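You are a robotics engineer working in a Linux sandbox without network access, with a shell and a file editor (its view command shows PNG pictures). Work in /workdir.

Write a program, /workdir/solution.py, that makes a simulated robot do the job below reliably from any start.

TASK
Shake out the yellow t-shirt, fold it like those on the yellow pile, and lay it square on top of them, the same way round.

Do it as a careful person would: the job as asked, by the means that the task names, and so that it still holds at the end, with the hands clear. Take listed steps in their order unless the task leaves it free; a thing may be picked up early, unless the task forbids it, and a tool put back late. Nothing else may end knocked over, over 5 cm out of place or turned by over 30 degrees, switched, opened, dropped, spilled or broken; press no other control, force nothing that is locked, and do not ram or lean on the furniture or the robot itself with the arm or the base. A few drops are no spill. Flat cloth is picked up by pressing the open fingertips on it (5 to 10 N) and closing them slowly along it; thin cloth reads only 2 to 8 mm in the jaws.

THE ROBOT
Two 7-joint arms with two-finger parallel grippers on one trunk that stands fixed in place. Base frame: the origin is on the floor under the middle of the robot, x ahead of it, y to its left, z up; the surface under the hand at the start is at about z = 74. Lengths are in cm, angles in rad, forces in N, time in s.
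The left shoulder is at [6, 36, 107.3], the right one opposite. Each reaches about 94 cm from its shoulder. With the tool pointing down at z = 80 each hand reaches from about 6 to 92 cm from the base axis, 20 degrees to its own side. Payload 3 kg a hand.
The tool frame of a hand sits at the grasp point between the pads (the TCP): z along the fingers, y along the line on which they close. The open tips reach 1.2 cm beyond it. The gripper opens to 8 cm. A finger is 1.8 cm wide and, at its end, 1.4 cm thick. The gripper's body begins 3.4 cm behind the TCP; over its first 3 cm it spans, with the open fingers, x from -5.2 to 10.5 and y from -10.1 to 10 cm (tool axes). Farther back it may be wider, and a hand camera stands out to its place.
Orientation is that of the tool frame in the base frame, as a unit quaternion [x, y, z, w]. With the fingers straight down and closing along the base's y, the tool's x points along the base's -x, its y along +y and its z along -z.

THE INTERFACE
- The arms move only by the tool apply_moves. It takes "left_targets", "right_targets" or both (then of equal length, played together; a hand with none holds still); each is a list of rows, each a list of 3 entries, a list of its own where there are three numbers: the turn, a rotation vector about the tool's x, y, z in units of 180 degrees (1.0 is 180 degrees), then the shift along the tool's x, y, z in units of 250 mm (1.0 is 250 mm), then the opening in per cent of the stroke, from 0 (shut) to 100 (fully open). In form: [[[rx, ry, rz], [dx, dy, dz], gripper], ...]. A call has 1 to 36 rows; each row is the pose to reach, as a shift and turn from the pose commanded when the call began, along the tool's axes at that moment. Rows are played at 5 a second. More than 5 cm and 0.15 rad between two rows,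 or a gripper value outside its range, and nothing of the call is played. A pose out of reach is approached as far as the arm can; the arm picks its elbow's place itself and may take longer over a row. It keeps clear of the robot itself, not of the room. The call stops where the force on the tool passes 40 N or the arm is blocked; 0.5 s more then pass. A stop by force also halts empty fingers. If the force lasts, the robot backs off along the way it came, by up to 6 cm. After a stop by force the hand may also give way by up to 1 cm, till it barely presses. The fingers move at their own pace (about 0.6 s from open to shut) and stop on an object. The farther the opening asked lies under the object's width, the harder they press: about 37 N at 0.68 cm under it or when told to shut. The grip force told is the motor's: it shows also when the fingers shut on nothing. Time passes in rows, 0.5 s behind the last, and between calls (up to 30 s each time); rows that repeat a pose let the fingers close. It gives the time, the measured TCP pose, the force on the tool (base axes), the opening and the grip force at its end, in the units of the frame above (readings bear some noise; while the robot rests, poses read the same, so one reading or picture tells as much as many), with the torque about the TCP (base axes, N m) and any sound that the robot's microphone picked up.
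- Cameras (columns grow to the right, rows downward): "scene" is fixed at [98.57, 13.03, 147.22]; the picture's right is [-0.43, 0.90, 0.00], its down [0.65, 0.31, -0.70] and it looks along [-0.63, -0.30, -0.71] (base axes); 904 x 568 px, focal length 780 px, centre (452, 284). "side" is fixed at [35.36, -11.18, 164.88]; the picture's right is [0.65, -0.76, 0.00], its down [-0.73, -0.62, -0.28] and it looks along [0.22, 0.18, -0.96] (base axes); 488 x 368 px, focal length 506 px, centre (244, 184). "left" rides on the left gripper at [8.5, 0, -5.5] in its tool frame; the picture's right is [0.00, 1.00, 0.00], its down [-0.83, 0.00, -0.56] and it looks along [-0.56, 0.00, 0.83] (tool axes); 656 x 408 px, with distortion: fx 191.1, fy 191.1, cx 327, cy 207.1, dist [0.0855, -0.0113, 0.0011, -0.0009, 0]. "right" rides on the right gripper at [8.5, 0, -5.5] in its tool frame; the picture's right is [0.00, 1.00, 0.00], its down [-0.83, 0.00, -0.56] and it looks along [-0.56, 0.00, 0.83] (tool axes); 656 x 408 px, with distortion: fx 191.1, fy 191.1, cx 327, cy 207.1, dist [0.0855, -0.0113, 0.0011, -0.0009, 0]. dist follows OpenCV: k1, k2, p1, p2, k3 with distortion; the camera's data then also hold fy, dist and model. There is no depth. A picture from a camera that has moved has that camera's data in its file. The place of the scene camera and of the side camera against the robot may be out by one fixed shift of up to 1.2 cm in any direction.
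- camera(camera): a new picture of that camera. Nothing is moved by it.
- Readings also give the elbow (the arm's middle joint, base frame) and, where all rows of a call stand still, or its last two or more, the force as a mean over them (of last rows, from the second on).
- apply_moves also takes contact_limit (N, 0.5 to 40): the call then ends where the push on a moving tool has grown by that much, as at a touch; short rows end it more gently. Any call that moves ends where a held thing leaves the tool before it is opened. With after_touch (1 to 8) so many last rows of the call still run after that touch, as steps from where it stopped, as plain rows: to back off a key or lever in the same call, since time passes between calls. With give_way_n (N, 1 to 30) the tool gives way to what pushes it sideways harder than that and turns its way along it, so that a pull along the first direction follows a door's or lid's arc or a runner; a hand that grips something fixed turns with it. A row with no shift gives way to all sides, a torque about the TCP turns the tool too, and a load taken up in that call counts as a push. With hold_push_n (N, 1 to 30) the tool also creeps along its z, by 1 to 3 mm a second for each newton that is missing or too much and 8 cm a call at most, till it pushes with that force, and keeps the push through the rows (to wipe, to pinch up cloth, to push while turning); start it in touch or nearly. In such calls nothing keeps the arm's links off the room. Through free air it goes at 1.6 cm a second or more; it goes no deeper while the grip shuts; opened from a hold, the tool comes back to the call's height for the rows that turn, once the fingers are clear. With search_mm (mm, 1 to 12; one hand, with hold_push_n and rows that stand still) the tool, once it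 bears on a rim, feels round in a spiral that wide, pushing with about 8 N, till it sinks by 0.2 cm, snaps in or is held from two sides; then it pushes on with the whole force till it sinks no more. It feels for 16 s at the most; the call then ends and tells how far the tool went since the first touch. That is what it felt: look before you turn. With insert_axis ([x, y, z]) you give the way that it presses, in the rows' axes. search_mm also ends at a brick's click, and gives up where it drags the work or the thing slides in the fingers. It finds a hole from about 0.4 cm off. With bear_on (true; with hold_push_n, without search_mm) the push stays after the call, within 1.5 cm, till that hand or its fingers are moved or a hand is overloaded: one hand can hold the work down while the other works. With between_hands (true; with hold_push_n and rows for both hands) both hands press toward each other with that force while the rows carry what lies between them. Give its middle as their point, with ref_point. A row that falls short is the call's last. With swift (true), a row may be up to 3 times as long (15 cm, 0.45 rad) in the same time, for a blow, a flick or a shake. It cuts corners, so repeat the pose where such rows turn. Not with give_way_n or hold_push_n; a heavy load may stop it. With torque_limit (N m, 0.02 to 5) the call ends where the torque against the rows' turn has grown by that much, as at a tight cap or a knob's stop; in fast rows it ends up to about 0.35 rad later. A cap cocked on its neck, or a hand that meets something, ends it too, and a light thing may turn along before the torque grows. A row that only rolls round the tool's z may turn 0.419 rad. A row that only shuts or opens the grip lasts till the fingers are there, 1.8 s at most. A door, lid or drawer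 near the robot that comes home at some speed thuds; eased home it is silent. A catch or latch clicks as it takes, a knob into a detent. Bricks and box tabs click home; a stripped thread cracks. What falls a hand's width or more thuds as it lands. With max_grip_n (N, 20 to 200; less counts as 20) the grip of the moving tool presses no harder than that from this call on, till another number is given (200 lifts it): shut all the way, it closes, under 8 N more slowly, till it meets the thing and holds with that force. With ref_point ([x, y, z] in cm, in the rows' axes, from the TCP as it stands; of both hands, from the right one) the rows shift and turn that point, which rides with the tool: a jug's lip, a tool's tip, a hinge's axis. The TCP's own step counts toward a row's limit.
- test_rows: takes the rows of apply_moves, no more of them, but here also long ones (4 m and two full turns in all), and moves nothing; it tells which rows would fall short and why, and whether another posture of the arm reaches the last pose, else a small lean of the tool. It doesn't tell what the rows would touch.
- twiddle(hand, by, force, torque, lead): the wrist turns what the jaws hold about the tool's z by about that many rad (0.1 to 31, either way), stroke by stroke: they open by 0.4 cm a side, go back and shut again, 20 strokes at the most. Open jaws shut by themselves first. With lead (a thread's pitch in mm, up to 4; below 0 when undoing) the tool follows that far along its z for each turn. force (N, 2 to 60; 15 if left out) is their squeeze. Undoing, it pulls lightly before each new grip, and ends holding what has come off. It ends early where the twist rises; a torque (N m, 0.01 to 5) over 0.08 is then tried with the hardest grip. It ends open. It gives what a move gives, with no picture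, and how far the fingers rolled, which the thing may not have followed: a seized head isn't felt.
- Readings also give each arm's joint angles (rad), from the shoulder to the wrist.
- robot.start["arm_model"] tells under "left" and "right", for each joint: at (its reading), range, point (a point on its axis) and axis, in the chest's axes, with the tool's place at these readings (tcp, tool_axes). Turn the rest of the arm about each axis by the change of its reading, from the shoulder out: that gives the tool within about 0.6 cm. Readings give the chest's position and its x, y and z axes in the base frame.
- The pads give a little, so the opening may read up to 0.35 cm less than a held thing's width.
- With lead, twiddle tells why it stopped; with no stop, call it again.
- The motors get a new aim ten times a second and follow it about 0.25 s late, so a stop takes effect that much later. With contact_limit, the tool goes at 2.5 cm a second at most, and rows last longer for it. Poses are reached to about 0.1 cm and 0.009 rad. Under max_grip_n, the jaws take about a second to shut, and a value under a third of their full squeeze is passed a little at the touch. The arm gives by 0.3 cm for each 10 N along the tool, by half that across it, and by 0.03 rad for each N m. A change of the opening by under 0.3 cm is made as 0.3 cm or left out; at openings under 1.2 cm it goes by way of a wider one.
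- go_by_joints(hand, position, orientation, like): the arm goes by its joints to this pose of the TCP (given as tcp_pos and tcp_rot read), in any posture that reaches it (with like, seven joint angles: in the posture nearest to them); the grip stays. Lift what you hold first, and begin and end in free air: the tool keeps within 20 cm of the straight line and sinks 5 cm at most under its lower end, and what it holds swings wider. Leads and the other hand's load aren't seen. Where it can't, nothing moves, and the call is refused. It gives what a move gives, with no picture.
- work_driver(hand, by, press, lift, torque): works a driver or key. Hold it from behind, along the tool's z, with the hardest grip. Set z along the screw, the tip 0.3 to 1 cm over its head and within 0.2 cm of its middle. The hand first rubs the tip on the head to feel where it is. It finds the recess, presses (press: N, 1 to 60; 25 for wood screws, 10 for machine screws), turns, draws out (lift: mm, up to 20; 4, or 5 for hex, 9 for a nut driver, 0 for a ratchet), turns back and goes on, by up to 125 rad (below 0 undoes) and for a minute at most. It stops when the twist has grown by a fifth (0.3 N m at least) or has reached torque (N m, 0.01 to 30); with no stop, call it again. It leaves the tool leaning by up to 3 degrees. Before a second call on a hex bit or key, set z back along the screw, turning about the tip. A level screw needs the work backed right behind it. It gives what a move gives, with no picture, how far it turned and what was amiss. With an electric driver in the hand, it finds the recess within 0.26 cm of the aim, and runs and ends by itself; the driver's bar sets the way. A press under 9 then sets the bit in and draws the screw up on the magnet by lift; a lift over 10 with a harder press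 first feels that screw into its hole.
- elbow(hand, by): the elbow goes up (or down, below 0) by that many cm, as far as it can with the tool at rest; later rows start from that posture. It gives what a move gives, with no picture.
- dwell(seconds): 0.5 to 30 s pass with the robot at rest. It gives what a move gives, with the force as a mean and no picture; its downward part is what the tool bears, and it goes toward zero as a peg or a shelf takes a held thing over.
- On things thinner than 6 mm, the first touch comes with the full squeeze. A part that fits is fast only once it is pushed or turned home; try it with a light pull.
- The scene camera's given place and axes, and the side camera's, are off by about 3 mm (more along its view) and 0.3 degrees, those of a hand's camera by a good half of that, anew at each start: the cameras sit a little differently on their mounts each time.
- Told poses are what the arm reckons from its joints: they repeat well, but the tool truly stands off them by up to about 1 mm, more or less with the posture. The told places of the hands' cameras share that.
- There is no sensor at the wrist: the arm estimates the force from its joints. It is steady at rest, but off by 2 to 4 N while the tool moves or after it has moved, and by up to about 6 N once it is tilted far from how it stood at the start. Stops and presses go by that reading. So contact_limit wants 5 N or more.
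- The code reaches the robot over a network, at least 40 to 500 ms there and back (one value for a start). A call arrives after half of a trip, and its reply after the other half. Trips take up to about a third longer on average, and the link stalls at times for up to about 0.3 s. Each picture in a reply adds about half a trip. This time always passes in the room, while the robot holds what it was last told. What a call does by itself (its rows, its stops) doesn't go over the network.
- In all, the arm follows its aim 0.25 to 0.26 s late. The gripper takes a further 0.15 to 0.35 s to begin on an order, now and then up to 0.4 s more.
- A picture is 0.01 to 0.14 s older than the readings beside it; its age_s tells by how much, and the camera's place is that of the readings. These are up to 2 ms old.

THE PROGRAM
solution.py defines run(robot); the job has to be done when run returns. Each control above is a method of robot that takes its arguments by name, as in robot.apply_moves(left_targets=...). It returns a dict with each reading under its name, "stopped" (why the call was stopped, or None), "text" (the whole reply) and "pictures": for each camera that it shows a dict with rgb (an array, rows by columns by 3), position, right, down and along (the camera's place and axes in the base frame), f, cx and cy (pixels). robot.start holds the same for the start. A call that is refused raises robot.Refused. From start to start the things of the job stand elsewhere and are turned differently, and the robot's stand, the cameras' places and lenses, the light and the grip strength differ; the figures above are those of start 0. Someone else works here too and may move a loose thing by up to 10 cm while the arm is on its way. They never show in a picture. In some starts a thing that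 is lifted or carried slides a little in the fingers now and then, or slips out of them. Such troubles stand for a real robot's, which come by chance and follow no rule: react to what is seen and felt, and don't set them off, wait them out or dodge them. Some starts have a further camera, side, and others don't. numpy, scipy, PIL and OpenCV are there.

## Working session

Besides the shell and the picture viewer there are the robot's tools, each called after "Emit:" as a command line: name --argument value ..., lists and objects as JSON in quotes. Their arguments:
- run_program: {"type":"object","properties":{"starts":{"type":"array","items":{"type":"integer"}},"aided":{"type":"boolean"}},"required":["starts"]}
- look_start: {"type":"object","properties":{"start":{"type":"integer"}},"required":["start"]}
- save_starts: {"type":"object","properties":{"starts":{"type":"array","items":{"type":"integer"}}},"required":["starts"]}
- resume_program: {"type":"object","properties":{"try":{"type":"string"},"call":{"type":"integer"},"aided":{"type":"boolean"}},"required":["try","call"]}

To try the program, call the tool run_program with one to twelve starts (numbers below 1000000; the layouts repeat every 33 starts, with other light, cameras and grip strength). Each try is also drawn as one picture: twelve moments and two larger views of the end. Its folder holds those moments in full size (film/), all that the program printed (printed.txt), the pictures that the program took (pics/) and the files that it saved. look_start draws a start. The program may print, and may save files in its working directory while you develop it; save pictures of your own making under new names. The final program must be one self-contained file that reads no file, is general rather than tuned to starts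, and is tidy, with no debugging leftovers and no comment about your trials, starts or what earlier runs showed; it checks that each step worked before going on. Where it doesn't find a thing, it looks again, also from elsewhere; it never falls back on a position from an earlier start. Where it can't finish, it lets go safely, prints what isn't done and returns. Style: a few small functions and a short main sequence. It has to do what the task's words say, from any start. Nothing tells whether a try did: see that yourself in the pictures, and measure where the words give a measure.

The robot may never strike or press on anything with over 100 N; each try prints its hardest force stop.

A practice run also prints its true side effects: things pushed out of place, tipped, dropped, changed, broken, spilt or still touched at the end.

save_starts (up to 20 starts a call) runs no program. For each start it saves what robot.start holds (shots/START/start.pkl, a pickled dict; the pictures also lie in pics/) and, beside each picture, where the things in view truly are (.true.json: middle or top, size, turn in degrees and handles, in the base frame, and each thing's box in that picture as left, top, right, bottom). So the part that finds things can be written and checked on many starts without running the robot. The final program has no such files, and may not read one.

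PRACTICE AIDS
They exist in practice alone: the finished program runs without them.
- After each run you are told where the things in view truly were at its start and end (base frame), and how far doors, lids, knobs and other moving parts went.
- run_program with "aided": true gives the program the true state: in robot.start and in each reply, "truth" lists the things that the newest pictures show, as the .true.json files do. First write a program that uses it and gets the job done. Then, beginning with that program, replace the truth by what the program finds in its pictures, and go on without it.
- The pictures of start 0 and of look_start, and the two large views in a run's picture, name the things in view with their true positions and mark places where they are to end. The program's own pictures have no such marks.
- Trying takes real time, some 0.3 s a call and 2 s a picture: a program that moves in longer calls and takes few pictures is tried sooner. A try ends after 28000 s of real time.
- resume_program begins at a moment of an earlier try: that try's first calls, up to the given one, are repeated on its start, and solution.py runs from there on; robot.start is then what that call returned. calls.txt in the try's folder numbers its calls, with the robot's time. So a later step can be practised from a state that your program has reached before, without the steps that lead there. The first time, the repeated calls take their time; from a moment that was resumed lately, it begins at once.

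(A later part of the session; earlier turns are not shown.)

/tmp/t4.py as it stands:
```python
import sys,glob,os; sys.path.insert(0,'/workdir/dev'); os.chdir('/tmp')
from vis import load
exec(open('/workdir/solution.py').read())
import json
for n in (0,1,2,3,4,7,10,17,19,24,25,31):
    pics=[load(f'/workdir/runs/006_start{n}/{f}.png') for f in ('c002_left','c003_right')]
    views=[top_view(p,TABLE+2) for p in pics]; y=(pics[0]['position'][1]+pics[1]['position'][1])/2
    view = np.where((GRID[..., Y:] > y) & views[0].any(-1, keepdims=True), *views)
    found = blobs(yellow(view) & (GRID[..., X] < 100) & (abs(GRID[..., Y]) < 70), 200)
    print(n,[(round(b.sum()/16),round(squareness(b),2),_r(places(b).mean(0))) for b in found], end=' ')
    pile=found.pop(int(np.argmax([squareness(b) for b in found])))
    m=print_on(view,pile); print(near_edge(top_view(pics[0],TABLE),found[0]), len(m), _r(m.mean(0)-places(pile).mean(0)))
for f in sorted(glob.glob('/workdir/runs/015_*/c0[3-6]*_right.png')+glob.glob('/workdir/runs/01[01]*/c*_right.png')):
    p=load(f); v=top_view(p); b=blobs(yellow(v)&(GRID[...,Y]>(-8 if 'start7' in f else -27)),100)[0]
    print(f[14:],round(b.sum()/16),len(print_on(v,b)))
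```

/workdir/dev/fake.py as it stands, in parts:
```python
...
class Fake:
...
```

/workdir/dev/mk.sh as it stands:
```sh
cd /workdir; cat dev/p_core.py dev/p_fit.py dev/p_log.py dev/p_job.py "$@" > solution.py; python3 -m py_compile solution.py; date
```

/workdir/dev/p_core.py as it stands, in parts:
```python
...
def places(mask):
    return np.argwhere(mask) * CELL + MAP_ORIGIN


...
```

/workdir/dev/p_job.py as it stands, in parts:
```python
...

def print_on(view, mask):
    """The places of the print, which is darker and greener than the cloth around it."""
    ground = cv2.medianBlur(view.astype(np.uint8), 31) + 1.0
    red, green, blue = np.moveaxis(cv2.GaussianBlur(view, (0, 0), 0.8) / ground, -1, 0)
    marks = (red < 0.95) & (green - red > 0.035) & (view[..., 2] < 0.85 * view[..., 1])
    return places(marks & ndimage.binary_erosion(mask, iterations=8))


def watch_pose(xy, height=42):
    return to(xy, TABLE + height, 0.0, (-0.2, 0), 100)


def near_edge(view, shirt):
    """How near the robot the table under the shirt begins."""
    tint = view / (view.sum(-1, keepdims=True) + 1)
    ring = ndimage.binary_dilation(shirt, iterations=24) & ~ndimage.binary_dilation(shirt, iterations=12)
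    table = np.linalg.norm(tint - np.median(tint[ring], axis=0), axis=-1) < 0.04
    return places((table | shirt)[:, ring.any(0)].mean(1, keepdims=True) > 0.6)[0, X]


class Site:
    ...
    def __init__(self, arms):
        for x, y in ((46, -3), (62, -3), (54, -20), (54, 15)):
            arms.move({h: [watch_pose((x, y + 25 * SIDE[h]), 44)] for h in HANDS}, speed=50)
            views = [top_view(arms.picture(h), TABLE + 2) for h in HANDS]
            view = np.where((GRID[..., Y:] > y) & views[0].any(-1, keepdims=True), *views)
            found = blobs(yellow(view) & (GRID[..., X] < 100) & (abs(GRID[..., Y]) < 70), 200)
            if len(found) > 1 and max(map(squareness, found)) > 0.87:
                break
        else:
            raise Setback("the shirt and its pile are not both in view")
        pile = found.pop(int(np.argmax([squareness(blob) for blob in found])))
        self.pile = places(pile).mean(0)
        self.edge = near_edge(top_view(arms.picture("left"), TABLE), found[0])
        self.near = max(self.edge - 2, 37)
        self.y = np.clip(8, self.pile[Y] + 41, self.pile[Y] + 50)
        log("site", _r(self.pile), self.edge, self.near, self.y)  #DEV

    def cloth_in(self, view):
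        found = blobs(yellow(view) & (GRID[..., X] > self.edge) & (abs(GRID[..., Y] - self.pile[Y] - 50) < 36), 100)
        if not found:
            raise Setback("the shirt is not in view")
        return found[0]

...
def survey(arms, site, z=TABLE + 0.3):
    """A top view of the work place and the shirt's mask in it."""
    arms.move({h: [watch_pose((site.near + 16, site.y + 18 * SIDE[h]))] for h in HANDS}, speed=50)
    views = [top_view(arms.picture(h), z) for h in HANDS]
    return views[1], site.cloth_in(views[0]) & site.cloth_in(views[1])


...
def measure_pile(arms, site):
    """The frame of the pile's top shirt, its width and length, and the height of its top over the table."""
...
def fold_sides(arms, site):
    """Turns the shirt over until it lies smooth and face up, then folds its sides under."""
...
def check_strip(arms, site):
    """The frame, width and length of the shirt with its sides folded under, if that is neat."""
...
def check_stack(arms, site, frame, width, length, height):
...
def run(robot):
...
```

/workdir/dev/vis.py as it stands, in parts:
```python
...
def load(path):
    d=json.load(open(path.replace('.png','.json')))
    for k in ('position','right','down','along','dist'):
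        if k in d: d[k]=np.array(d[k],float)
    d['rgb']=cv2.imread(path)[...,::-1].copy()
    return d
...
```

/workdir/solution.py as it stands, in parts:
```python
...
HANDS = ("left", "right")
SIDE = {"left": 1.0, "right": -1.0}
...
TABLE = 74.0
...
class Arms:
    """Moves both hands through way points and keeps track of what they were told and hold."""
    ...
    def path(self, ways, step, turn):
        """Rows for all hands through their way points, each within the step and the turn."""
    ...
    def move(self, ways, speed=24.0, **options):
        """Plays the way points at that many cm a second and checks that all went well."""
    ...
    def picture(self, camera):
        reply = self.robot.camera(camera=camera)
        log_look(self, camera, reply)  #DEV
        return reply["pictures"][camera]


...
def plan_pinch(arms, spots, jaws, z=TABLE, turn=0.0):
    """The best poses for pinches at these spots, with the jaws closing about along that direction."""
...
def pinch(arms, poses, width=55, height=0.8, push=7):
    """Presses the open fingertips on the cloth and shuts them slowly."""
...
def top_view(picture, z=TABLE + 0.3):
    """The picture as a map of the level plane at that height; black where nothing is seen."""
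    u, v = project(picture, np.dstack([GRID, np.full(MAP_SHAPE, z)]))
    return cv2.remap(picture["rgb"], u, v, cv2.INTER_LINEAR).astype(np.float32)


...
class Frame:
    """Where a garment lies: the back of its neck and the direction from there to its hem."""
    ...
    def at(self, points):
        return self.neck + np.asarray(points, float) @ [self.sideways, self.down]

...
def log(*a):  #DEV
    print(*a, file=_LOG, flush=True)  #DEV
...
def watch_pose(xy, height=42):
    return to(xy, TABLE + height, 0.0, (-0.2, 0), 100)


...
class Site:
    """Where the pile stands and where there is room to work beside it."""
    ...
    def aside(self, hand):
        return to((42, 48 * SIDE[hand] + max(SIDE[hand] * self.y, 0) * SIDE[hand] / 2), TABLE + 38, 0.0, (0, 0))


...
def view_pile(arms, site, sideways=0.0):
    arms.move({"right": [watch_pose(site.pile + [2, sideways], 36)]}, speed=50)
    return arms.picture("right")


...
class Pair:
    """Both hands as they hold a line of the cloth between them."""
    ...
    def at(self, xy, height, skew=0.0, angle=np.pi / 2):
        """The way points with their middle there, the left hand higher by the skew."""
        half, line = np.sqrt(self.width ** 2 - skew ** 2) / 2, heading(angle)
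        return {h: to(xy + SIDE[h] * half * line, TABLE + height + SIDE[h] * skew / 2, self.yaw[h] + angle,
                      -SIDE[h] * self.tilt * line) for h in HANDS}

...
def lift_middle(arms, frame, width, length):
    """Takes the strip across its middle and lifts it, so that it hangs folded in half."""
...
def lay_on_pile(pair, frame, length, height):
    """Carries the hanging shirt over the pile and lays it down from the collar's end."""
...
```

View /workdir/viz/a.png

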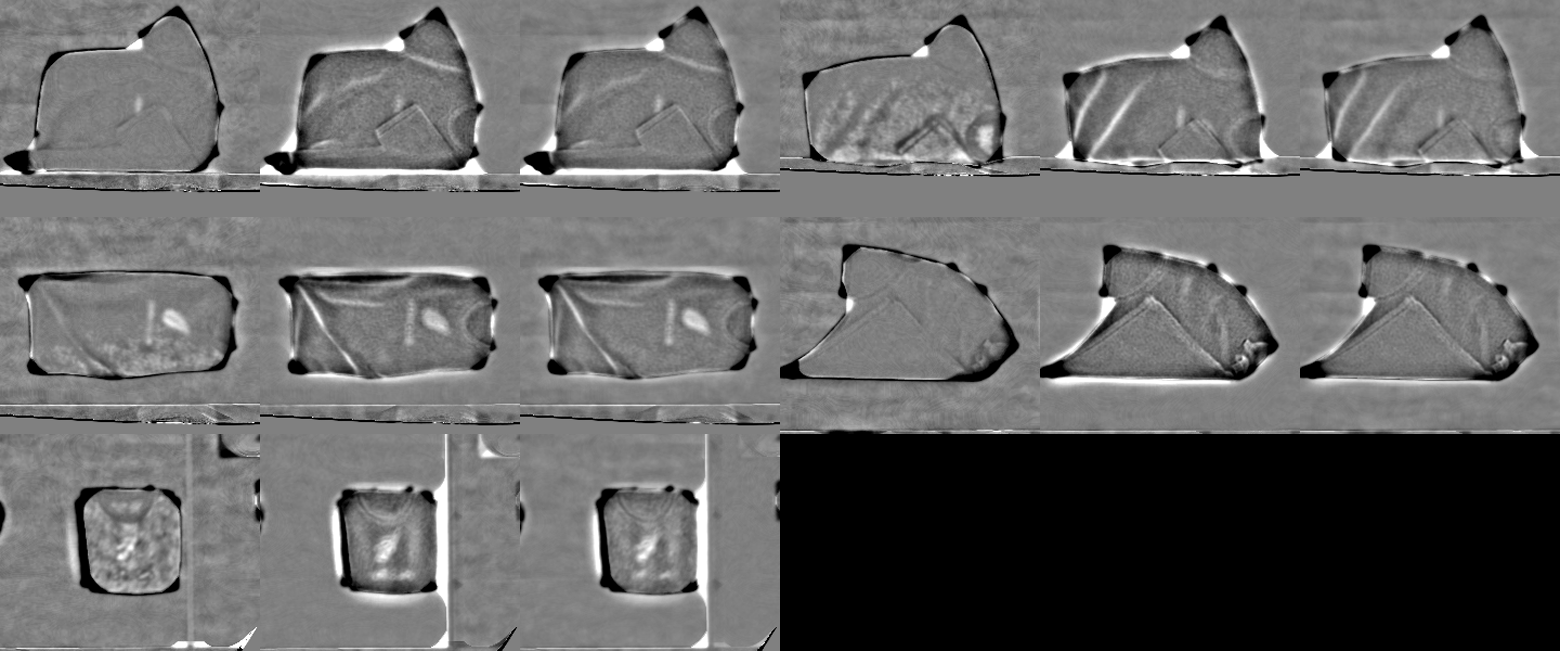

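```bash
cd /workdir; python3 - <<'E'
s=open('dev/p_job.py').read()
a=s.index('def print_on'); b=s.index('def watch_pose')
s=s[:a]+'''def print_on(view, mask):
    """The places of the print, which is darker and greener than the cloth around it."""
    red, green, blue = np.moveaxis(cv2.GaussianBlur(view, (0, 0), 0.8) + 1, -1, 0)
    darker = red < 0.95 * cv2.medianBlur(view[..., 0].astype(np.uint8), 31)
    greener = (green / red > np.percentile((green / red)[mask], 20) + 0.04) & (blue < 0.85 * green)
    return places(darker & greener & ndimage.binary_erosion(mask, iterations=8))


'''+s[b:]
s=s.replace('''    return views[1], site.cloth_in(views[0]) & site.cloth_in(views[1])''','''    return min(views, key=np.mean), site.cloth_in(views[0]) & site.cloth_in(views[1])''') if 0 else s
open('dev/p_job.py','w').write(s)
E
sh dev/mk.sh; sed -i "s#c0\[3-6\]\*_right.png#c0[3-6]*t.png#" /tmp/t4.py; python3 /tmp/t4.py
```

```text
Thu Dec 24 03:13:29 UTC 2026
0 [(502, np.float64(0.95), [55.7, -43.7]), (301, np.float64(0.8), [56.9, 3.1])] 31.25 561 [-3.6, 0.0]
1 [(495, np.float64(0.95), [55.9, -34.1]), (305, np.float64(0.8), [66.6, 12.1])] 31.0 597 [-3.7, 0.2]
2 [(504, np.float64(0.95), [56.2, -43.7]), (309, np.float64(0.8), [63.6, 0.3])] 31.75 572 [-3.6, -0.0]
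3 [(489, np.float64(0.95), [60.9, -48.5]), (292, np.float64(0.78), [65.9, -9.2])] 36.25 489 [-3.3, -0.1]
4 [(486, np.float64(0.95), [51.1, -18.4]), (296, np.float64(0.8), [59.1, 27.8])] 26.5 579 [-3.6, 0.2]
7 [(495, np.float64(0.95), [45.9, -13.9]), (299, np.float64(0.78), [46.5, 28.8])] 21.25 577 [-3.6, 0.2]
10 [(496, np.float64(0.96), [46.0, -44.0]), (298, np.float64(0.77), [53.1, -4.9])] 21.5 591 [-3.7, -0.0]
17 [(497, np.float64(0.94), [76.0, -33.9]), (288, np.float64(0.79), [74.0, 13.2])] 52.5 560 [-3.5, 0.1]
19 [(497, np.float64(0.95), [50.9, -48.9]), (300, np.float64(0.79), [55.3, -7.2])] 26.5 581 [-3.6, 0.0]
24 [(491, np.float64(0.95), [61.0, -23.7]), (291, np.float64(0.78), [63.6, 21.5])] 36.75 597 [-3.7, 0.2]
25 [(494, np.float64(0.94), [65.9, -43.7]), (292, np.float64(0.79), [65.5, -2.6])] 41.0 558 [-3.5, -0.0]
31 [(483, np.float64(0.95), [56.0, -23.6]), (304, np.float64(0.81), [64.0, 14.9])] 31.75 577 [-3.6, 0.2]
010_start0/c015_right.png 1268 0
011_start0/c008_right.png 833 0
015_start0/c030_right.png 1117 0
015_start0/c039_left.png 1165 52
015_start0/c040_right.png 1207 45
015_start0/c051_left.png 1012 387
015_start0/c052_right.png 1047 364
015_start17/c030_right.png 870 0
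015_start3/c030_right.png 1159 0
015_start3/c039_left.png 1128 70
015_start3/c040_right.png 1103 101
015_start3/c051_left.png 1063 468
015_start3/c052_right.png 1046 432
015_start7/c030_right.png 986 0
015_start7/c039_left.png 1069 0
015_start7/c040_right.png 1050 0
```

```bash
cd /workdir; cat > /tmp/t7.py <<'E'
import sys,glob,os,time; sys.path.insert(0,'/workdir/dev'); os.chdir('/tmp')
from fake import Fake
exec(open('/workdir/solution.py').read())
def log_look(*a): pass
for n,(px,py) in {0:(56,-43.3),7:(46,-13.3),17:(76,-33.3),19:(51,-48.3),24:(61,-23.3),3:(61,-48.3),25:(66,-43.3),15:(61,-38.3)}.items():
    t0=time.process_time()
    r=Fake(n); arms=Arms(r); site=Site.__new__(Site); site.pile=np.array([px,py]); site.edge=px-25; site.near=max(site.edge-2,37); site.y=np.clip(8,py+41,py+50)
    log('=====',n)
    try:
        arms.move({h: [watch_pose((46, -3 + 25 * SIDE[h]), 44)] for h in HANDS}, speed=50)
        arms.move({h: [watch_pose((site.near + 16, site.y + 18 * SIDE[h]))] for h in HANDS}, speed=50)
        fr=Frame((site.near+11,site.y-22),np.pi/2)
        for f in (lay_flat,lay_folded):
            pinch(arms, plan_pinch(arms, {"right": fr.at((-9.6,2)), "left": fr.at((-9.6,45))}, fr.sideways))
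            f(Pair(arms,43.5),site)
            arms.move({h: [watch_pose((site.near + 16, site.y + 18 * SIDE[h]))] for h in HANDS}, speed=50)
        view_pile(arms,site,15); view_pile(arms,site)
        arms.move({h: [watch_pose((site.near + 16, site.y + 18 * SIDE[h]))] for h in HANDS}, speed=50)
        pair=lift_middle(arms,Frame((site.near+16,site.y-24),np.pi/2),20.5,47.5)
        lay_on_pile(pair,Frame((px+12.2,py),np.pi),24.4,4.1)
        arms.move({"left": [site.aside("left")]}, speed=50); view_pile(arms,site)
        print(n,'ok',r.r['t'],time.process_time()-t0)
    except Setback as e: print(n,'SETBACK',e)
E
python3 /tmp/t7.py; grep -E "run-up|=====|MISS" /tmp/log.txt | tr '\n' ' '; echo; sed -n '/===== 17/,/===== 19/p' /tmp/log.txt | sed 's/F\[[^]]*\]//g; s/q\[[^]]*\]//g' | cut -c1-170
```

```text
0 ok 74.2 0.9585629299999999
7 ok 73.60000000000001 0.830806961
17 ok 73.0 1.3543848670000003
19 ok 74.0 1.006319882
24 ok 75.00000000000001 0.8124175769999997
3 ok 74.19999999999999 1.2917154709999998
25 ok 74.19999999999999 1.151341338
15 ok 75.0 1.0196877480000008
===== 0 run-up 6.0 ===== 7 run-up -4.0 ===== 17 run-up 15 ===== 19 run-up 8.0 ===== 24 run-up -4.0 ===== 3 run-up 15 ===== 25 run-up 15 ===== 15 run-up 5.0 
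===== 17
[63] t=1.4 w=2 n=3 g27 swift l:[46.0, 22.0, 118.0] y0.00 L-0.20,0.00  o8.0  r:[46.0, -28.0, 118.0] y0.00 L-0.20,0.00  o8.0  
[64] t=2.8 w=2 n=3 g14 swift l:[65.0, 26.0, 116.0] y0.00 L-0.20,0.00  o8.0  r:[65.0, -10.0, 116.0] y0.00 L-0.20,0.00  o8.0  
[65] t=4.4 w=2 n=4 g17 swift r:[69.6, -12.0, 84.2] y1.57 L0.00,0.00  o4.4  l:[69.6, 31.0, 84.2] y-1.57 L0.00,0.00  o4.4  
[66] t=5.8 w=2 n=3 g29 r:[69.6, -12.0, 76.0] y1.57 L0.00,0.00  o4.4  l:[69.6, 31.0, 76.0] y-1.57 L0.00,0.00  o4.4  
[67] t=8.8 w=2 n=11 g29 hold_push_n r:[69.6, -12.0, 75.4] y1.57 L0.00,-0.00  o0.3  l:[69.6, 31.0, 75.4] y-1.57 L0.00,0.00  o0.3  
[68] t=12.4 w=2 n=14 g29 l:[75.0, 29.7, 124.0] y-1.57 L0.05,-0.00  o0.3  r:[75.0, -13.7, 124.0] y1.57 L0.16,0.05  o0.3  
tension 0.0 44.5
[69] t=14.8 w=2 n=8 g31 swift l:[75.0, 30.2, 124.0] y-1.57 L0.05,-0.00  o0.3  r:[75.0, -14.2, 124.0] y1.57 L0.16,0.05  o0.3  
[70] t=20.6 w=2 n=25 g30 l:[50.0, 30.2, 76.5] y-1.57 L0.00,0.00  o0.3  r:[50.0, -14.2, 76.5] y1.57 L0.00,0.00  o0.3  
[71] t=22.0 w=2 n=3 g31 l:[50.0, 30.2, 84.5] y-1.57 L0.00,0.00  o3.6  r:[50.0, -14.2, 84.5] y1.57 L0.00,0.00  o3.6  
[72] t=23.6 w=2 n=4 g14 swift l:[65.0, 26.0, 116.0] y0.00 L-0.20,0.00  o8.0  r:[65.0, -10.0, 116.0] y0.00 L-0.20,0.00  o8.0  
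[73] t=25.2 w=2 n=4 g17 swift r:[69.6, -12.0, 84.2] y1.57 L0.00,0.00  o4.4  l:[69.6, 31.0, 84.2] y-1.57 L0.00,0.00  o4.4  
[74] t=26.6 w=2 n=3 g29 r:[69.6, -12.0, 76.0] y1.57 L0.00,0.00  o4.4  l:[69.6, 31.0, 76.0] y-1.57 L0.00,0.00  o4.4  
[75] t=29.6 w=2 n=11 g29 hold_push_n r:[69.6, -12.0, 75.4] y1.57 L0.00,-0.00  o0.3  l:[69.6, 31.0, 75.4] y-1.57 L0.00,0.00  o0.3  
[76] t=33.0 w=2 n=13 g29 l:[75.0, 29.7, 120.0] y-1.57 L0.00,0.00  o0.3  r:[75.0, -13.7, 120.0] y1.57 L0.08,0.03  o0.3  
tension 0.0 44.5
[77] t=35.4 w=2 n=8 g30 swift l:[75.0, 30.2, 120.0] y-1.57 L0.00,0.00  o0.3  r:[75.0, -14.2, 120.0] y1.57 L0.08,0.02  o0.3  
[78] t=39.6 w=2 n=17 g30 l:[43.0, 30.2, 87.1] y-1.57 L0.00,0.00  o0.3  r:[43.0, -14.2, 87.1] y1.57 L0.00,0.00  o0.3  
[79] t=43.4 w=2 n=15 g30 l:[73.8, 30.2, 76.5] y-1.57 L0.00,0.00  o0.3  r:[73.8, -14.2, 76.5] y1.57 L0.00,0.00  o0.3  
[80] t=44.8 w=2 n=3 g30 l:[73.8, 30.2, 84.5] y-1.57 L0.00,0.00  o2.8000000000000003  r:[73.8, -14.2, 84.5] y1.57 L0.00,0.00  o2.8000000000000003  
[81] t=46.4 w=2 n=4 g14 swift l:[65.0, 26.0, 116.0] y0.00 L-0.20,0.00  o8.0  r:[65.0, -10.0, 116.0] y0.00 L-0.20,0.00  o8.0  
[82] t=47.6 w=2 n=2 g19 swift r:[78.0, -18.3, 110.0] y0.00 L-0.04,0.04  o8.0  
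[83] t=48.8 w=2 n=2 g32 swift r:[78.0, -33.3, 110.0] y0.00 L-0.11,0.00  o8.0  
[84] t=50.2 w=2 n=3 g14 swift l:[65.0, 26.0, 116.0] y0.00 L-0.20,0.00  o8.0  r:[65.0, -10.0, 116.0] y0.00 L-0.20,0.00  o8.0  
[85] t=52.6 w=2 n=8 g4 swift l:[71.4, 8.5, 84.1] y-3.14 L-0.38,-0.14  o6.0  r:[58.6, 8.6, 84.1] y-0.00 L0.50,0.20  o6.0  
[86] t=54.0 w=2 n=3 g4 l:[71.4, 8.5, 75.9] y-3.14 L-0.38,-0.16  o6.0  r:[58.6, 8.6, 75.9] y-0.00 L0.39,0.22  o6.0  
[87] t=57.0 w=2 n=11 g4 hold_push_n l:[71.4, 8.5, 75.4] y-3.14 L-0.38,-0.16  o0.3  r:[58.6, 8.6, 75.4] y0.00 L0.39,0.22  o0.3  
[88] t=59.4 w=3 n=8 g4 l:[71.4, -5.5, 102.0] y-3.14 L-0.20,-0.35  o0.3  r:[58.6, -5.4, 102.0] y0.00 L0.63,-0.03  o0.3  
run-up 15
[89] t=63.4 w=3 n=16 g4 l:[73.2, -26.9, 106.1] y-1.57 L0.59,-0.81  o0.3  r:[73.2, -39.7, 106.1] y1.57 L0.00,0.36  o0.3  
[90] t=67.4 w=3 n=16 g10 l:[65.6, -26.9, 81.1] y-1.57 L0.21,-0.53  o0.3  r:[65.6, -39.7, 81.1] y1.57 L0.00,0.36  o0.3  
[91] t=68.8 w=3 n=3 g10 l:[65.6, -26.9, 89.1] y-1.57 L0.21,-0.53  o4.0  r:[65.6, -39.7, 89.1] y1.57 L0.00,0.36  o4.0  
[92] t=71.4 w=3 n=9 g18 swift l:[42.0, 52.0, 112.0] y0.00 L0.00,0.00  o4.0  
[93] t=73.0 w=3 n=4 g58 swift r:[78.0, -33.3, 110.0] y0.00 L-0.11,0.00  o8.0  
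===== 19
```

```bash
cd /workdir; python3 - <<'E'
s=open('dev/p_job.py').read()
s=s.replace('''            views = [top_view(arms.picture(h), TABLE + 2) for h in HANDS]
''','''            pictures = [arms.picture(h) for h in HANDS]
            views = [top_view(picture, TABLE + 2) for picture in pictures]
''').replace('near_edge(top_view(arms.picture("left"), TABLE), found[0])','near_edge(top_view(pictures[0], TABLE), found[0])')
open('dev/p_job.py','w').write(s)
E
sh dev/mk.sh; cat > /tmp/t8.py <<'E'
import sys,glob,os,time; sys.path.insert(0,'/workdir/dev'); os.chdir('/tmp')
from fake import Fake
from vis import load
exec(open('/workdir/solution.py').read())
class F2(Fake):
    def camera(s,camera):
        return {'pictures':{camera:load(s.q.pop(0))}}
R='/workdir/runs/'
r=F2(0); r.q=[R+'015_start0/'+f+'.png' for f in 'c002_left c003_right c002_left c003_right c012_right c023_right c030_right c039_left c040_right c039_left c040_right c039_left c040_right c039_left c040_right'.split()]
run(r)
r=F2(3); r.q=[R+'015_start3/'+f+'.png' for f in 'c002_left c003_right c039_left c040_right c003_right c052_right c051_left c052_right c003_right c003_right c003_right c003_right'.split()]
arms=Arms(r); site=Site(arms); fold_sides(arms,site); pile,w,l,h=measure_pile(arms,site); log(pile.neck,pile.angle,w,l,h)
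pair = lift_middle(arms, *check_strip(arms, site)); lay_on_pile(pair, pile, l, h); check_stack(arms, site, pile, w, l, h)
E
python3 /tmp/t8.py; grep -v '^\[' /tmp/log.txt
```

```text
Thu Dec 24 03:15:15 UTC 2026
SETBACK the shirt did not lie smooth
site [55.7, -43.7] 31.25 37 6.340844196151458
variant {'u': 10.75, 'skew': 4}
tail [47.6, -0.6] [-0.3, -1.0] length 42.9
tail [47.6, -10.6] [0.3, -0.9] length 53.0
fit [56.7, -6.5] 139.3 {'coll': (1.0, 1.0), 'shou': (1.0, 1.0), 'slee': (0.7, 1.0), 'cuff': (0.0, 0.9), 'armp': (0.0, 0.8), 'side': (0.0, 0.7), 'hem': (0.0, 0.0)} [-16.9, 40.6]
tension 0.0 44.6
fit [41.0, -15.7] 88.0 {'coll': (0.1, 0.6), 'shou': (0.0, 1.0), 'slee': (0.0, 1.0), 'cuff': (0.0, 0.9), 'armp': (0.0, 0.8), 'side': (0.0, 0.7), 'hem': (0.2, 0.0)} 45.0
line [-9.6, 1.4] [-9.6, 40.0] True False
tension 0.0 37.3
fit [41.0, -15.7] 88.0 {'coll': (0.1, 0.6), 'shou': (0.0, 1.0), 'slee': (0.0, 1.0), 'cuff': (0.0, 0.9), 'armp': (0.0, 0.8), 'side': (0.0, 0.7), 'hem': (0.2, 0.0)} 45.0
line [-9.6, 1.4] [-9.6, 40.0] True False
tension 0.0 37.3
fit [41.0, -15.7] 88.0 {'coll': (0.1, 0.6), 'shou': (0.0, 1.0), 'slee': (0.0, 1.0), 'cuff': (0.0, 0.9), 'armp': (0.0, 0.8), 'side': (0.0, 0.7), 'hem': (0.2, 0.0)} 45.0
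line [-9.6, 1.4] [-9.6, 40.0] True False
tension 0.0 37.3
fit [41.0, -15.7] 88.0 {'coll': (0.1, 0.6), 'shou': (0.0, 1.0), 'slee': (0.0, 1.0), 'cuff': (0.0, 0.9), 'armp': (0.0, 0.8), 'side': (0.0, 0.7), 'hem': (0.2, 0.0)} 45.0
line [-9.6, 1.4] [-9.6, 40.0] True False
tension 0.0 37.3
SETBACK the shirt did not lie smooth
site [60.9, -48.5] 36.25 37 1.502263164605381
fit [41.6, -23.7] 91.4 {'coll': (0.0, 0.0), 'shou': (0.0, 0.1), 'slee': (0.0, 1.0), 'cuff': (0.0, 0.9), 'armp': (0.0, 0.8), 'side': (0.0, 0.8), 'hem': (0.2, 0.8)} 104.0
line [-9.6, 3.0] [-9.6, 46.5] True False
tension 0.0 42.2
fit [19.3, -12.6] -4.1 {'coll': (0.0, 0.0), 'shou': (0.0, 0.0), 'slee': (0.0, 0.0), 'cuff': (0.0, 0.0), 'armp': (0.0, 0.0), 'side': (0.3, 0.0), 'hem': (1.0, 0.2)} 0.0Traceback (most recent call last):
  File "/tmp/t8.py", line 12, in <module>
    arms=Arms(r); site=Site(arms); fold_sides(arms,site); pile,w,l,h=measure_pile(arms,site); log(pile.neck,pile.angle,w,l,h)
                                   ~~~~~~~~~~^^^^^^^^^^^
  File "<string>", line 656, in fold_sides
Setback: the shirt does not lie open
```

```bash
cd /workdir; sed -i "s/c003_right c039_left c040_right c003_right c052_right/c003_right c003_right c052_right/; s/fold_sides(arms,site); //; /^run(r)/d" /tmp/t8.py; python3 /tmp/t8.py; grep -v '^\[' /tmp/log.txt
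```

```text
site [60.9, -48.5] 36.25 37 1.502263164605381
pile [61.1, -49.0] 1.2 0.9925341778702566 558 0.9478612707099023
strip [54.7, -22.4] 1.57 [23.3, 46.3] 0.945 421 [-0.7, 14.4]
run-up 15
stack [-0.5, 0.4] [-0.9, 0.0] 487 [-0.7, 15.2]
```

Emit:
run_program --starts '[0,1,4,5,6,7,10,12,13,14,15,24]' --aided true

```text
start 0: the program ran to its end; ended at 190 s after 69 calls; force stops 0; side effects: none; picture: runs/020_start0/film.png
truly, at the start (base frame, cm): yellow t-shirt middle [57.6, 2.6, 77.0], its own corners (two of the hem, then the upper outer ends) [[50.0, 5.3, 74.2], [56.3, -0.1, 74.5], [55.8, -5.8, 74.1], [52.8, 11.9, 74.1]], the middle of its top edge [67.3, -0.6, 74.9], 18% lying open; folded yellow t-shirt middle [56.0, -43.3, 77.1], turned -89.0 degrees; folded yellow t-shirt middle [56.8, -42.8, 75.0], turned -91.0 degrees; eaves frame middle [63.0, 54.0, 74.5], turned -90.0 degrees; potted nerve plant middle [39.0, 46.5, 77.3], turned -90.0 degrees; glasshouse roof middle [49.0, 54.0, 77.3], turned -90.0 degrees
truly, at the end (base frame, cm): yellow t-shirt middle [54.3, -44.0, 80.1], its own corners (two of the hem, then the upper outer ends) [[60.4, -40.4, 78.3], [60.3, -48.0, 78.5], [57.5, -43.8, 78.8], [59.2, -46.9, 81.5]], the middle of its top edge [60.3, -41.8, 78.7], 24% lying open; folded yellow t-shirt middle [56.0, -43.3, 77.1], turned -89.0 degrees; folded yellow t-shirt middle [56.8, -42.8, 75.0], turned -91.0 degrees; potted nerve plant middle [39.0, 46.5, 77.3], turned -90.0 degrees; potted moss middle [39.0, 54.0, 76.5], turned -90.0 degrees; glasshouse roof middle [49.0, 54.0, 77.3], turned -90.0 degrees; eaves frame middle [63.0, 54.0, 74.5], turned -90.0 degrees

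start 1: the program ran to its end; ended at 150 s after 69 calls; force stops 0; side effects: none; picture: runs/020_start1/film.png
truly, at the start (base frame, cm): yellow t-shirt middle [67.5, 12.6, 77.0], its own corners (two of the hem, then the upper outer ends) [[59.4, 12.2, 74.2], [67.3, 9.5, 74.5], [68.9, 4.0, 74.1], [59.5, 19.4, 74.1]], the middle of its top edge [77.6, 13.2, 74.9], 18% lying open; folded yellow t-shirt middle [56.0, -33.3, 77.1], turned -89.0 degrees; folded yellow t-shirt middle [56.8, -32.8, 75.0], turned -91.0 degrees
truly, at the end (base frame, cm): yellow t-shirt middle [55.6, -33.4, 79.4], its own corners (two of the hem, then the upper outer ends) [[65.8, -26.6, 78.3], [65.9, -39.3, 79.9], [61.6, -33.4, 78.7], [61.6, -37.2, 79.4]], the middle of its top edge [68.2, -32.7, 77.6], 28% lying open; folded yellow t-shirt middle [55.3, -33.2, 77.1], turned -89.0 degrees; potted nerve plant middle [39.0, 56.5, 77.3], turned -90.0 degrees; folded yellow t-shirt middle [56.2, -32.8, 75.0], turned -92.0 degrees; potted moss middle [39.0, 64.0, 76.5], turned -90.0 degrees; glasshouse roof middle [49.0, 64.0, 77.3], turned -90.0 degrees; eaves frame middle [63.0, 64.0, 74.5], turned -90.0 degrees

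start 4: the program ran to its end; ended at 186 s after 77 calls; force stops 1, the hardest at 40 N; side effects: none; picture: runs/020_start4/film.png
truly, at the start (base frame, cm): yellow t-shirt middle [59.9, 27.8, 77.0], its own corners (two of the hem, then the upper outer ends) [[51.9, 28.8, 74.2], [59.1, 24.8, 74.5], [59.8, 19.1, 74.1], [53.2, 35.9, 74.1]], the middle of its top edge [70.0, 26.7, 74.9], 17% lying open; potted nerve plant middle [34.0, 71.5, 77.3], turned -90.0 degrees; glasshouse roof middle [44.0, 79.0, 77.3], turned -90.0 degrees; potted moss middle [34.0, 79.0, 76.5], turned -90.0 degrees; folded yellow t-shirt middle [51.0, -18.3, 77.1], turned -89.0 degrees; eaves frame middle [58.0, 79.0, 74.5], turned -90.0 degrees; folded yellow t-shirt middle [51.8, -17.8, 75.0], turned -91.0 degrees
truly, at the end (base frame, cm): yellow t-shirt middle [43.5, 33.4, 75.5], its own corners (two of the hem, then the upper outer ends) [[43.1, 33.8, 74.2], [48.2, 9.6, 75.0], [37.8, 17.8, 74.3], [50.9, 55.2, 74.8]], the middle of its top edge [48.8, 32.9, 75.4], 36% lying open; potted nerve plant middle [34.0, 71.5, 77.3], turned -90.0 degrees; glasshouse roof middle [44.0, 79.0, 77.3], turned -90.0 degrees; little tamper middle [45.3, -61.9, 74.7], turned -180.0 degrees; little spade middle [40.7, -63.4, 74.7], turned -180.0 degrees; little brush middle [36.1, -63.6, 74.7], turned -180.0 degrees; little dibber middle [49.9, -62.5, 74.7], turned -180.0 degrees; eaves frame middle [58.0, 79.0, 74.5], turned -90.0 degrees; potted moss middle [34.0, 79.0, 76.5], turned -90.0 degrees; little rake middle [31.5, -62.9, 74.7], turned -180.0 degrees; tool block middle [60.5, -61.5, 76.0], turned -90.0 degrees
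SETBACK the shirt did not come open

start 5: the program ran to its end; ended at 217 s after 89 calls; force stops 0; side effects: none; picture: runs/020_start5/film.png
truly, at the start (base frame, cm): yellow t-shirt middle [50.1, 12.8, 77.0], its own corners (two of the hem, then the upper outer ends) [[42.3, 14.7, 74.2], [49.1, 9.9, 74.5], [49.2, 4.2, 74.1], [44.3, 21.6, 74.1]], the middle of its top edge [60.1, 10.7, 74.9], 18% lying open; folded yellow t-shirt middle [46.0, -28.3, 77.1], turned -89.0 degrees; folded yellow t-shirt middle [46.8, -27.8, 75.0], turned -91.0 degrees; potted nerve plant middle [29.0, 61.5, 77.3], turned -90.0 degrees; glasshouse roof middle [39.0, 69.0, 77.3], turned -90.0 degrees; potted moss middle [29.0, 69.0, 76.5], turned -90.0 degrees; eaves frame middle [53.0, 69.0, 74.5], turned -90.0 degrees
truly, at the end (base frame, cm): yellow t-shirt middle [45.8, -28.4, 79.3], its own corners (two of the hem, then the upper outer ends) [[55.6, -18.6, 78.3], [56.2, -33.6, 79.0], [52.0, -27.0, 78.7], [52.1, -30.4, 79.9]], the middle of its top edge [58.5, -29.1, 78.1], 30% lying open; folded yellow t-shirt middle [45.9, -28.3, 77.1], turned -89.0 degrees; folded yellow t-shirt middle [46.8, -27.8, 75.0], turned -91.0 degrees; potted nerve plant middle [29.0, 61.5, 77.3], turned -90.0 degrees; glasshouse roof middle [39.0, 69.0, 77.3], turned -90.0 degrees; potted moss middle [29.0, 69.0, 76.5], turned -90.0 degrees; eaves frame middle [53.0, 69.0, 74.5], turned -90.0 degrees

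start 6: the program ran to its end; ended at 210 s after 89 calls; force stops 0; side effects: none; picture: runs/020_start6/film.png
truly, at the start (base frame, cm): yellow t-shirt middle [61.0, 6.8, 77.0], its own corners (two of the hem, then the upper outer ends) [[54.4, 11.4, 74.2], [58.9, 4.5, 74.5], [56.9, -0.8, 74.1], [58.8, 17.1, 74.1]], the middle of its top edge [69.4, 1.1, 74.9], 18% lying open; folded yellow t-shirt middle [51.0, -38.3, 77.1], turned -89.0 degrees; folded yellow t-shirt middle [51.8, -37.8, 75.0], turned -91.0 degrees; potted nerve plant middle [34.0, 51.5, 77.3], turned -90.0 degrees; glasshouse roof middle [44.0, 59.0, 77.3], turned -90.0 degrees; eaves frame middle [58.0, 59.0, 74.5], turned -90.0 degrees
truly, at the end (base frame, cm): yellow t-shirt middle [50.9, -38.7, 79.4], its own corners (two of the hem, then the upper outer ends) [[61.3, -34.6, 79.1], [61.7, -45.0, 79.2], [58.0, -38.3, 79.8], [55.8, -43.0, 80.3]], the middle of its top edge [62.6, -37.7, 78.1], 28% lying open; folded yellow t-shirt middle [50.6, -38.2, 77.1], turned -89.0 degrees; folded yellow t-shirt middle [51.4, -37.8, 75.0], turned -92.0 degrees; potted nerve plant middle [34.0, 51.5, 77.3], turned -90.0 degrees; glasshouse roof middle [44.0, 59.0, 77.3], turned -90.0 degrees; potted moss middle [34.0, 59.0, 76.5], turned -90.0 degrees; eaves frame middle [58.0, 59.0, 74.5], turned -90.0 degrees

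start 7: the program ran to its end; ended at 167 s after 66 calls; force stops 0; side effects: none; picture: runs/020_start7/film.png
truly, at the start (base frame, cm): yellow t-shirt middle [47.3, 28.9, 77.0], its own corners (two of the hem, then the upper outer ends) [[39.2, 29.3, 74.2], [46.8, 25.9, 74.5], [47.9, 20.3, 74.1], [39.9, 36.4, 74.1]], the middle of its top edge [57.4, 28.7, 74.9], 18% lying open; folded yellow t-shirt middle [46.0, -13.3, 77.1], turned -89.0 degrees; folded yellow t-shirt middle [46.8, -12.8, 75.0], turned -91.0 degrees
truly, at the end (base frame, cm): yellow t-shirt middle [53.6, 25.6, 74.8], its own corners (two of the hem, then the upper outer ends) [[45.1, 48.6, 74.4], [58.3, 47.7, 74.2], [47.0, 12.8, 74.6], [60.4, 15.6, 74.1]], the middle of its top edge [53.8, 4.0, 74.2], 48% lying open
SETBACK the sides are not folded neatly

start 10: the program ran to its end; ended at 185 s after 76 calls; force stops 0; side effects: none; picture: runs/020_start10/film.png
truly, at the start (base frame, cm): yellow t-shirt middle [53.3, -5.0, 77.0], its own corners (two of the hem, then the upper outer ends) [[46.1, -1.4, 74.2], [51.7, -7.6, 74.5], [50.5, -13.1, 74.1], [49.7, 4.9, 74.1]], the middle of its top edge [62.5, -9.4, 74.9], 18% lying open; folded yellow t-shirt middle [46.0, -43.3, 77.1], turned -89.0 degrees; folded yellow t-shirt middle [46.8, -42.8, 75.0], turned -91.0 degrees
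truly, at the end (base frame, cm): yellow t-shirt middle [45.1, 18.0, 76.1], its own corners (two of the hem, then the upper outer ends) [[51.7, 31.9, 74.2], [49.7, 13.0, 75.4], [42.8, -2.8, 74.1], [45.9, 21.9, 74.5]], the middle of its top edge [45.5, 9.3, 74.1], 24% lying open; potted nerve plant middle [29.0, 46.5, 77.3], turned -90.0 degrees; glasshouse roof middle [39.0, 54.0, 77.3], turned -90.0 degrees; eaves frame middle [53.0, 54.0, 74.5], turned -90.0 degrees; folded yellow t-shirt middle [46.0, -43.3, 77.1], turned -89.0 degrees; folded yellow t-shirt middle [46.8, -42.8, 75.0], turned -91.0 degrees; potted moss middle [29.0, 54.0, 76.5], turned -90.0 degrees
SETBACK the shirt did not come open

start 12: the program ran to its end; ended at 202 s after 76 calls; force stops 0; side effects: none; picture: runs/020_start12/film.png
truly, at the start (base frame, cm): yellow t-shirt middle [58.0, 14.1, 77.0], its own corners (two of the hem, then the upper outer ends) [[50.0, 13.5, 74.2], [57.8, 11.0, 74.5], [59.5, 5.6, 74.1], [49.9, 20.8, 74.1]], the middle of its top edge [68.1, 14.9, 74.9], 18% lying open; folded yellow t-shirt middle [51.0, -28.3, 77.1], turned -89.0 degrees; folded yellow t-shirt middle [51.8, -27.8, 75.0], turned -91.0 degrees; potted nerve plant middle [34.0, 61.5, 77.3], turned -90.0 degrees
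truly, at the end (base frame, cm): yellow t-shirt middle [53.1, 10.6, 74.8], its own corners (two of the hem, then the upper outer ends) [[58.9, 36.1, 74.8], [47.4, 32.6, 74.2], [55.6, 2.5, 74.1], [47.5, -1.1, 75.1]], the middle of its top edge [54.7, -12.0, 74.2], 54% lying open; folded yellow t-shirt middle [51.0, -28.3, 77.1], turned -89.0 degrees
SETBACK the sides are not folded neatly

start 13: the program ran to its end; ended at 233 s after 89 calls; force stops 0; side effects: none; picture: runs/020_start13/film.png
truly, at the start (base frame, cm): yellow t-shirt middle [64.5, 18.8, 77.0], its own corners (two of the hem, then the upper outer ends) [[56.6, 19.9, 74.2], [63.8, 15.8, 74.5], [64.4, 10.1, 74.1], [58.0, 27.0, 74.1]], the middle of its top edge [74.7, 17.5, 74.9], 18% lying open; potted nerve plant middle [39.0, 61.5, 77.3], turned -90.0 degrees; glasshouse roof middle [49.0, 69.0, 77.3], turned -90.0 degrees; potted moss middle [39.0, 69.0, 76.5], turned -90.0 degrees; folded yellow t-shirt middle [56.0, -28.3, 77.1], turned -89.0 degrees
truly, at the end (base frame, cm): yellow t-shirt middle [56.4, -28.0, 79.3], its own corners (two of the hem, then the upper outer ends) [[66.2, -22.3, 78.8], [67.7, -35.8, 79.1], [63.1, -28.1, 78.6], [61.8, -32.1, 79.8]], the middle of its top edge [69.0, -27.1, 77.9], 29% lying open; folded yellow t-shirt middle [55.9, -28.3, 77.1], turned -89.0 degrees; folded yellow t-shirt middle [56.8, -27.8, 75.0], turned -91.0 degrees; potted nerve plant middle [39.0, 61.5, 77.3], turned -90.0 degrees; potted moss middle [39.0, 69.0, 76.5], turned -90.0 degrees; glasshouse roof middle [49.0, 69.0, 77.3], turned -90.0 degrees; eaves frame middle [63.0, 69.0, 74.5], turned -90.0 degrees

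start 14: the program ran to its end; ended at 239 s after 96 calls; force stops 0; side effects: none; picture: runs/020_start14/film.png
truly, at the start (base frame, cm): yellow t-shirt middle [60.1, 22.7, 77.0], its own corners (two of the hem, then the upper outer ends) [[52.7, 25.9, 74.2], [58.6, 20.0, 74.5], [57.7, 14.4, 74.1], [56.0, 32.3, 74.1]], the middle of its top edge [69.5, 18.8, 74.9], 18% lying open; folded yellow t-shirt middle [56.0, -23.3, 77.1], turned -89.0 degrees; folded yellow t-shirt middle [56.8, -22.8, 75.0], turned -91.0 degrees; potted nerve plant middle [39.0, 66.5, 77.3], turned -90.0 degrees
truly, at the end (base frame, cm): yellow t-shirt middle [53.7, 15.9, 74.7], its own corners (two of the hem, then the upper outer ends) [[56.2, 41.4, 75.1], [48.4, 40.7, 74.2], [58.3, 5.7, 74.1], [46.8, 3.0, 75.5]], the middle of its top edge [54.6, -6.0, 74.2], 54% lying open; folded yellow t-shirt middle [56.0, -23.3, 77.1], turned -89.0 degrees
SETBACK the sides are not folded neatly

start 15: the program ran to its end; ended at 153 s after 69 calls; force stops 0; side effects: none; picture: runs/020_start15/film.png
truly, at the start (base frame, cm): yellow t-shirt middle [61.6, 8.9, 77.0], its own corners (two of the hem, then the upper outer ends) [[53.9, 11.3, 74.2], [60.4, 6.1, 74.5], [60.1, 0.4, 74.1], [56.4, 18.0, 74.1]], the middle of its top edge [71.4, 6.1, 74.9], 18% lying open; potted nerve plant middle [44.0, 51.5, 77.3], turned -90.0 degrees; glasshouse roof middle [54.0, 59.0, 77.3], turned -90.0 degrees; eaves frame middle [68.0, 59.0, 74.5], turned -90.0 degrees; folded yellow t-shirt middle [61.0, -38.3, 77.1], turned -89.0 degrees; potted moss middle [44.0, 59.0, 76.5], turned -90.0 degrees; folded yellow t-shirt middle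 [61.8, -37.8, 75.0], turned -91.0 degrees
truly, at the end (base frame, cm): yellow t-shirt middle [59.9, -38.3, 80.0], its own corners (two of the hem, then the upper outer ends) [[65.9, -34.6, 78.4], [68.4, -45.2, 78.8], [65.5, -36.8, 79.6], [65.5, -42.1, 81.7]], the middle of its top edge [66.1, -36.4, 78.4], 25% lying open; folded yellow t-shirt middle [61.0, -38.3, 77.1], turned -89.0 degrees; potted nerve plant middle [44.0, 51.5, 77.3], turned -90.0 degrees; folded yellow t-shirt middle [61.8, -37.8, 75.0], turned -91.0 degrees; potted moss middle [44.0, 59.0, 76.5], turned -90.0 degrees; glasshouse roof middle [54.0, 59.0, 77.3], turned -90.0 degrees

start 24: the program ran to its end; ended at 173 s after 76 calls; force stops 0; side effects: none; picture: runs/020_start24/film.png
truly, at the start (base frame, cm): yellow t-shirt middle [64.1, 21.4, 77.0], its own corners (two of the hem, then the upper outer ends) [[56.1, 20.5, 74.2], [64.1, 18.4, 74.5], [66.1, 13.0, 74.1], [55.7, 27.7, 74.1]], the middle of its top edge [74.2, 22.7, 74.9], 18% lying open; folded yellow t-shirt middle [61.0, -23.3, 77.1], turned -89.0 degrees; folded yellow t-shirt middle [61.8, -22.8, 75.0], turned -91.0 degrees; potted nerve plant middle [44.0, 66.5, 77.3], turned -90.0 degrees
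truly, at the end (base frame, cm): yellow t-shirt middle [44.4, 30.1, 75.7], its own corners (two of the hem, then the upper outer ends) [[45.8, 6.4, 74.2], [48.1, 16.3, 75.6], [52.7, 39.9, 75.5], [49.5, 18.9, 74.2]], the middle of its top edge [52.0, 41.2, 74.2], 32% lying open; potted nerve plant middle [44.0, 66.5, 77.3], turned -90.0 degrees; potted moss middle [44.0, 74.0, 76.5], turned -90.0 degrees; glasshouse roof middle [54.0, 74.0, 77.3], turned -90.0 degrees; little rake middle [41.5, -67.9, 74.7], turned -180.0 degrees; little brush middle [46.1, -68.6, 74.7], turned -180.0 degrees; little tamper middle [55.3, -66.9, 74.7], turned -180.0 degrees; little spade middle [50.7, -68.4, 74.7], turned -180.0 degrees
SETBACK the shirt did not come open
```

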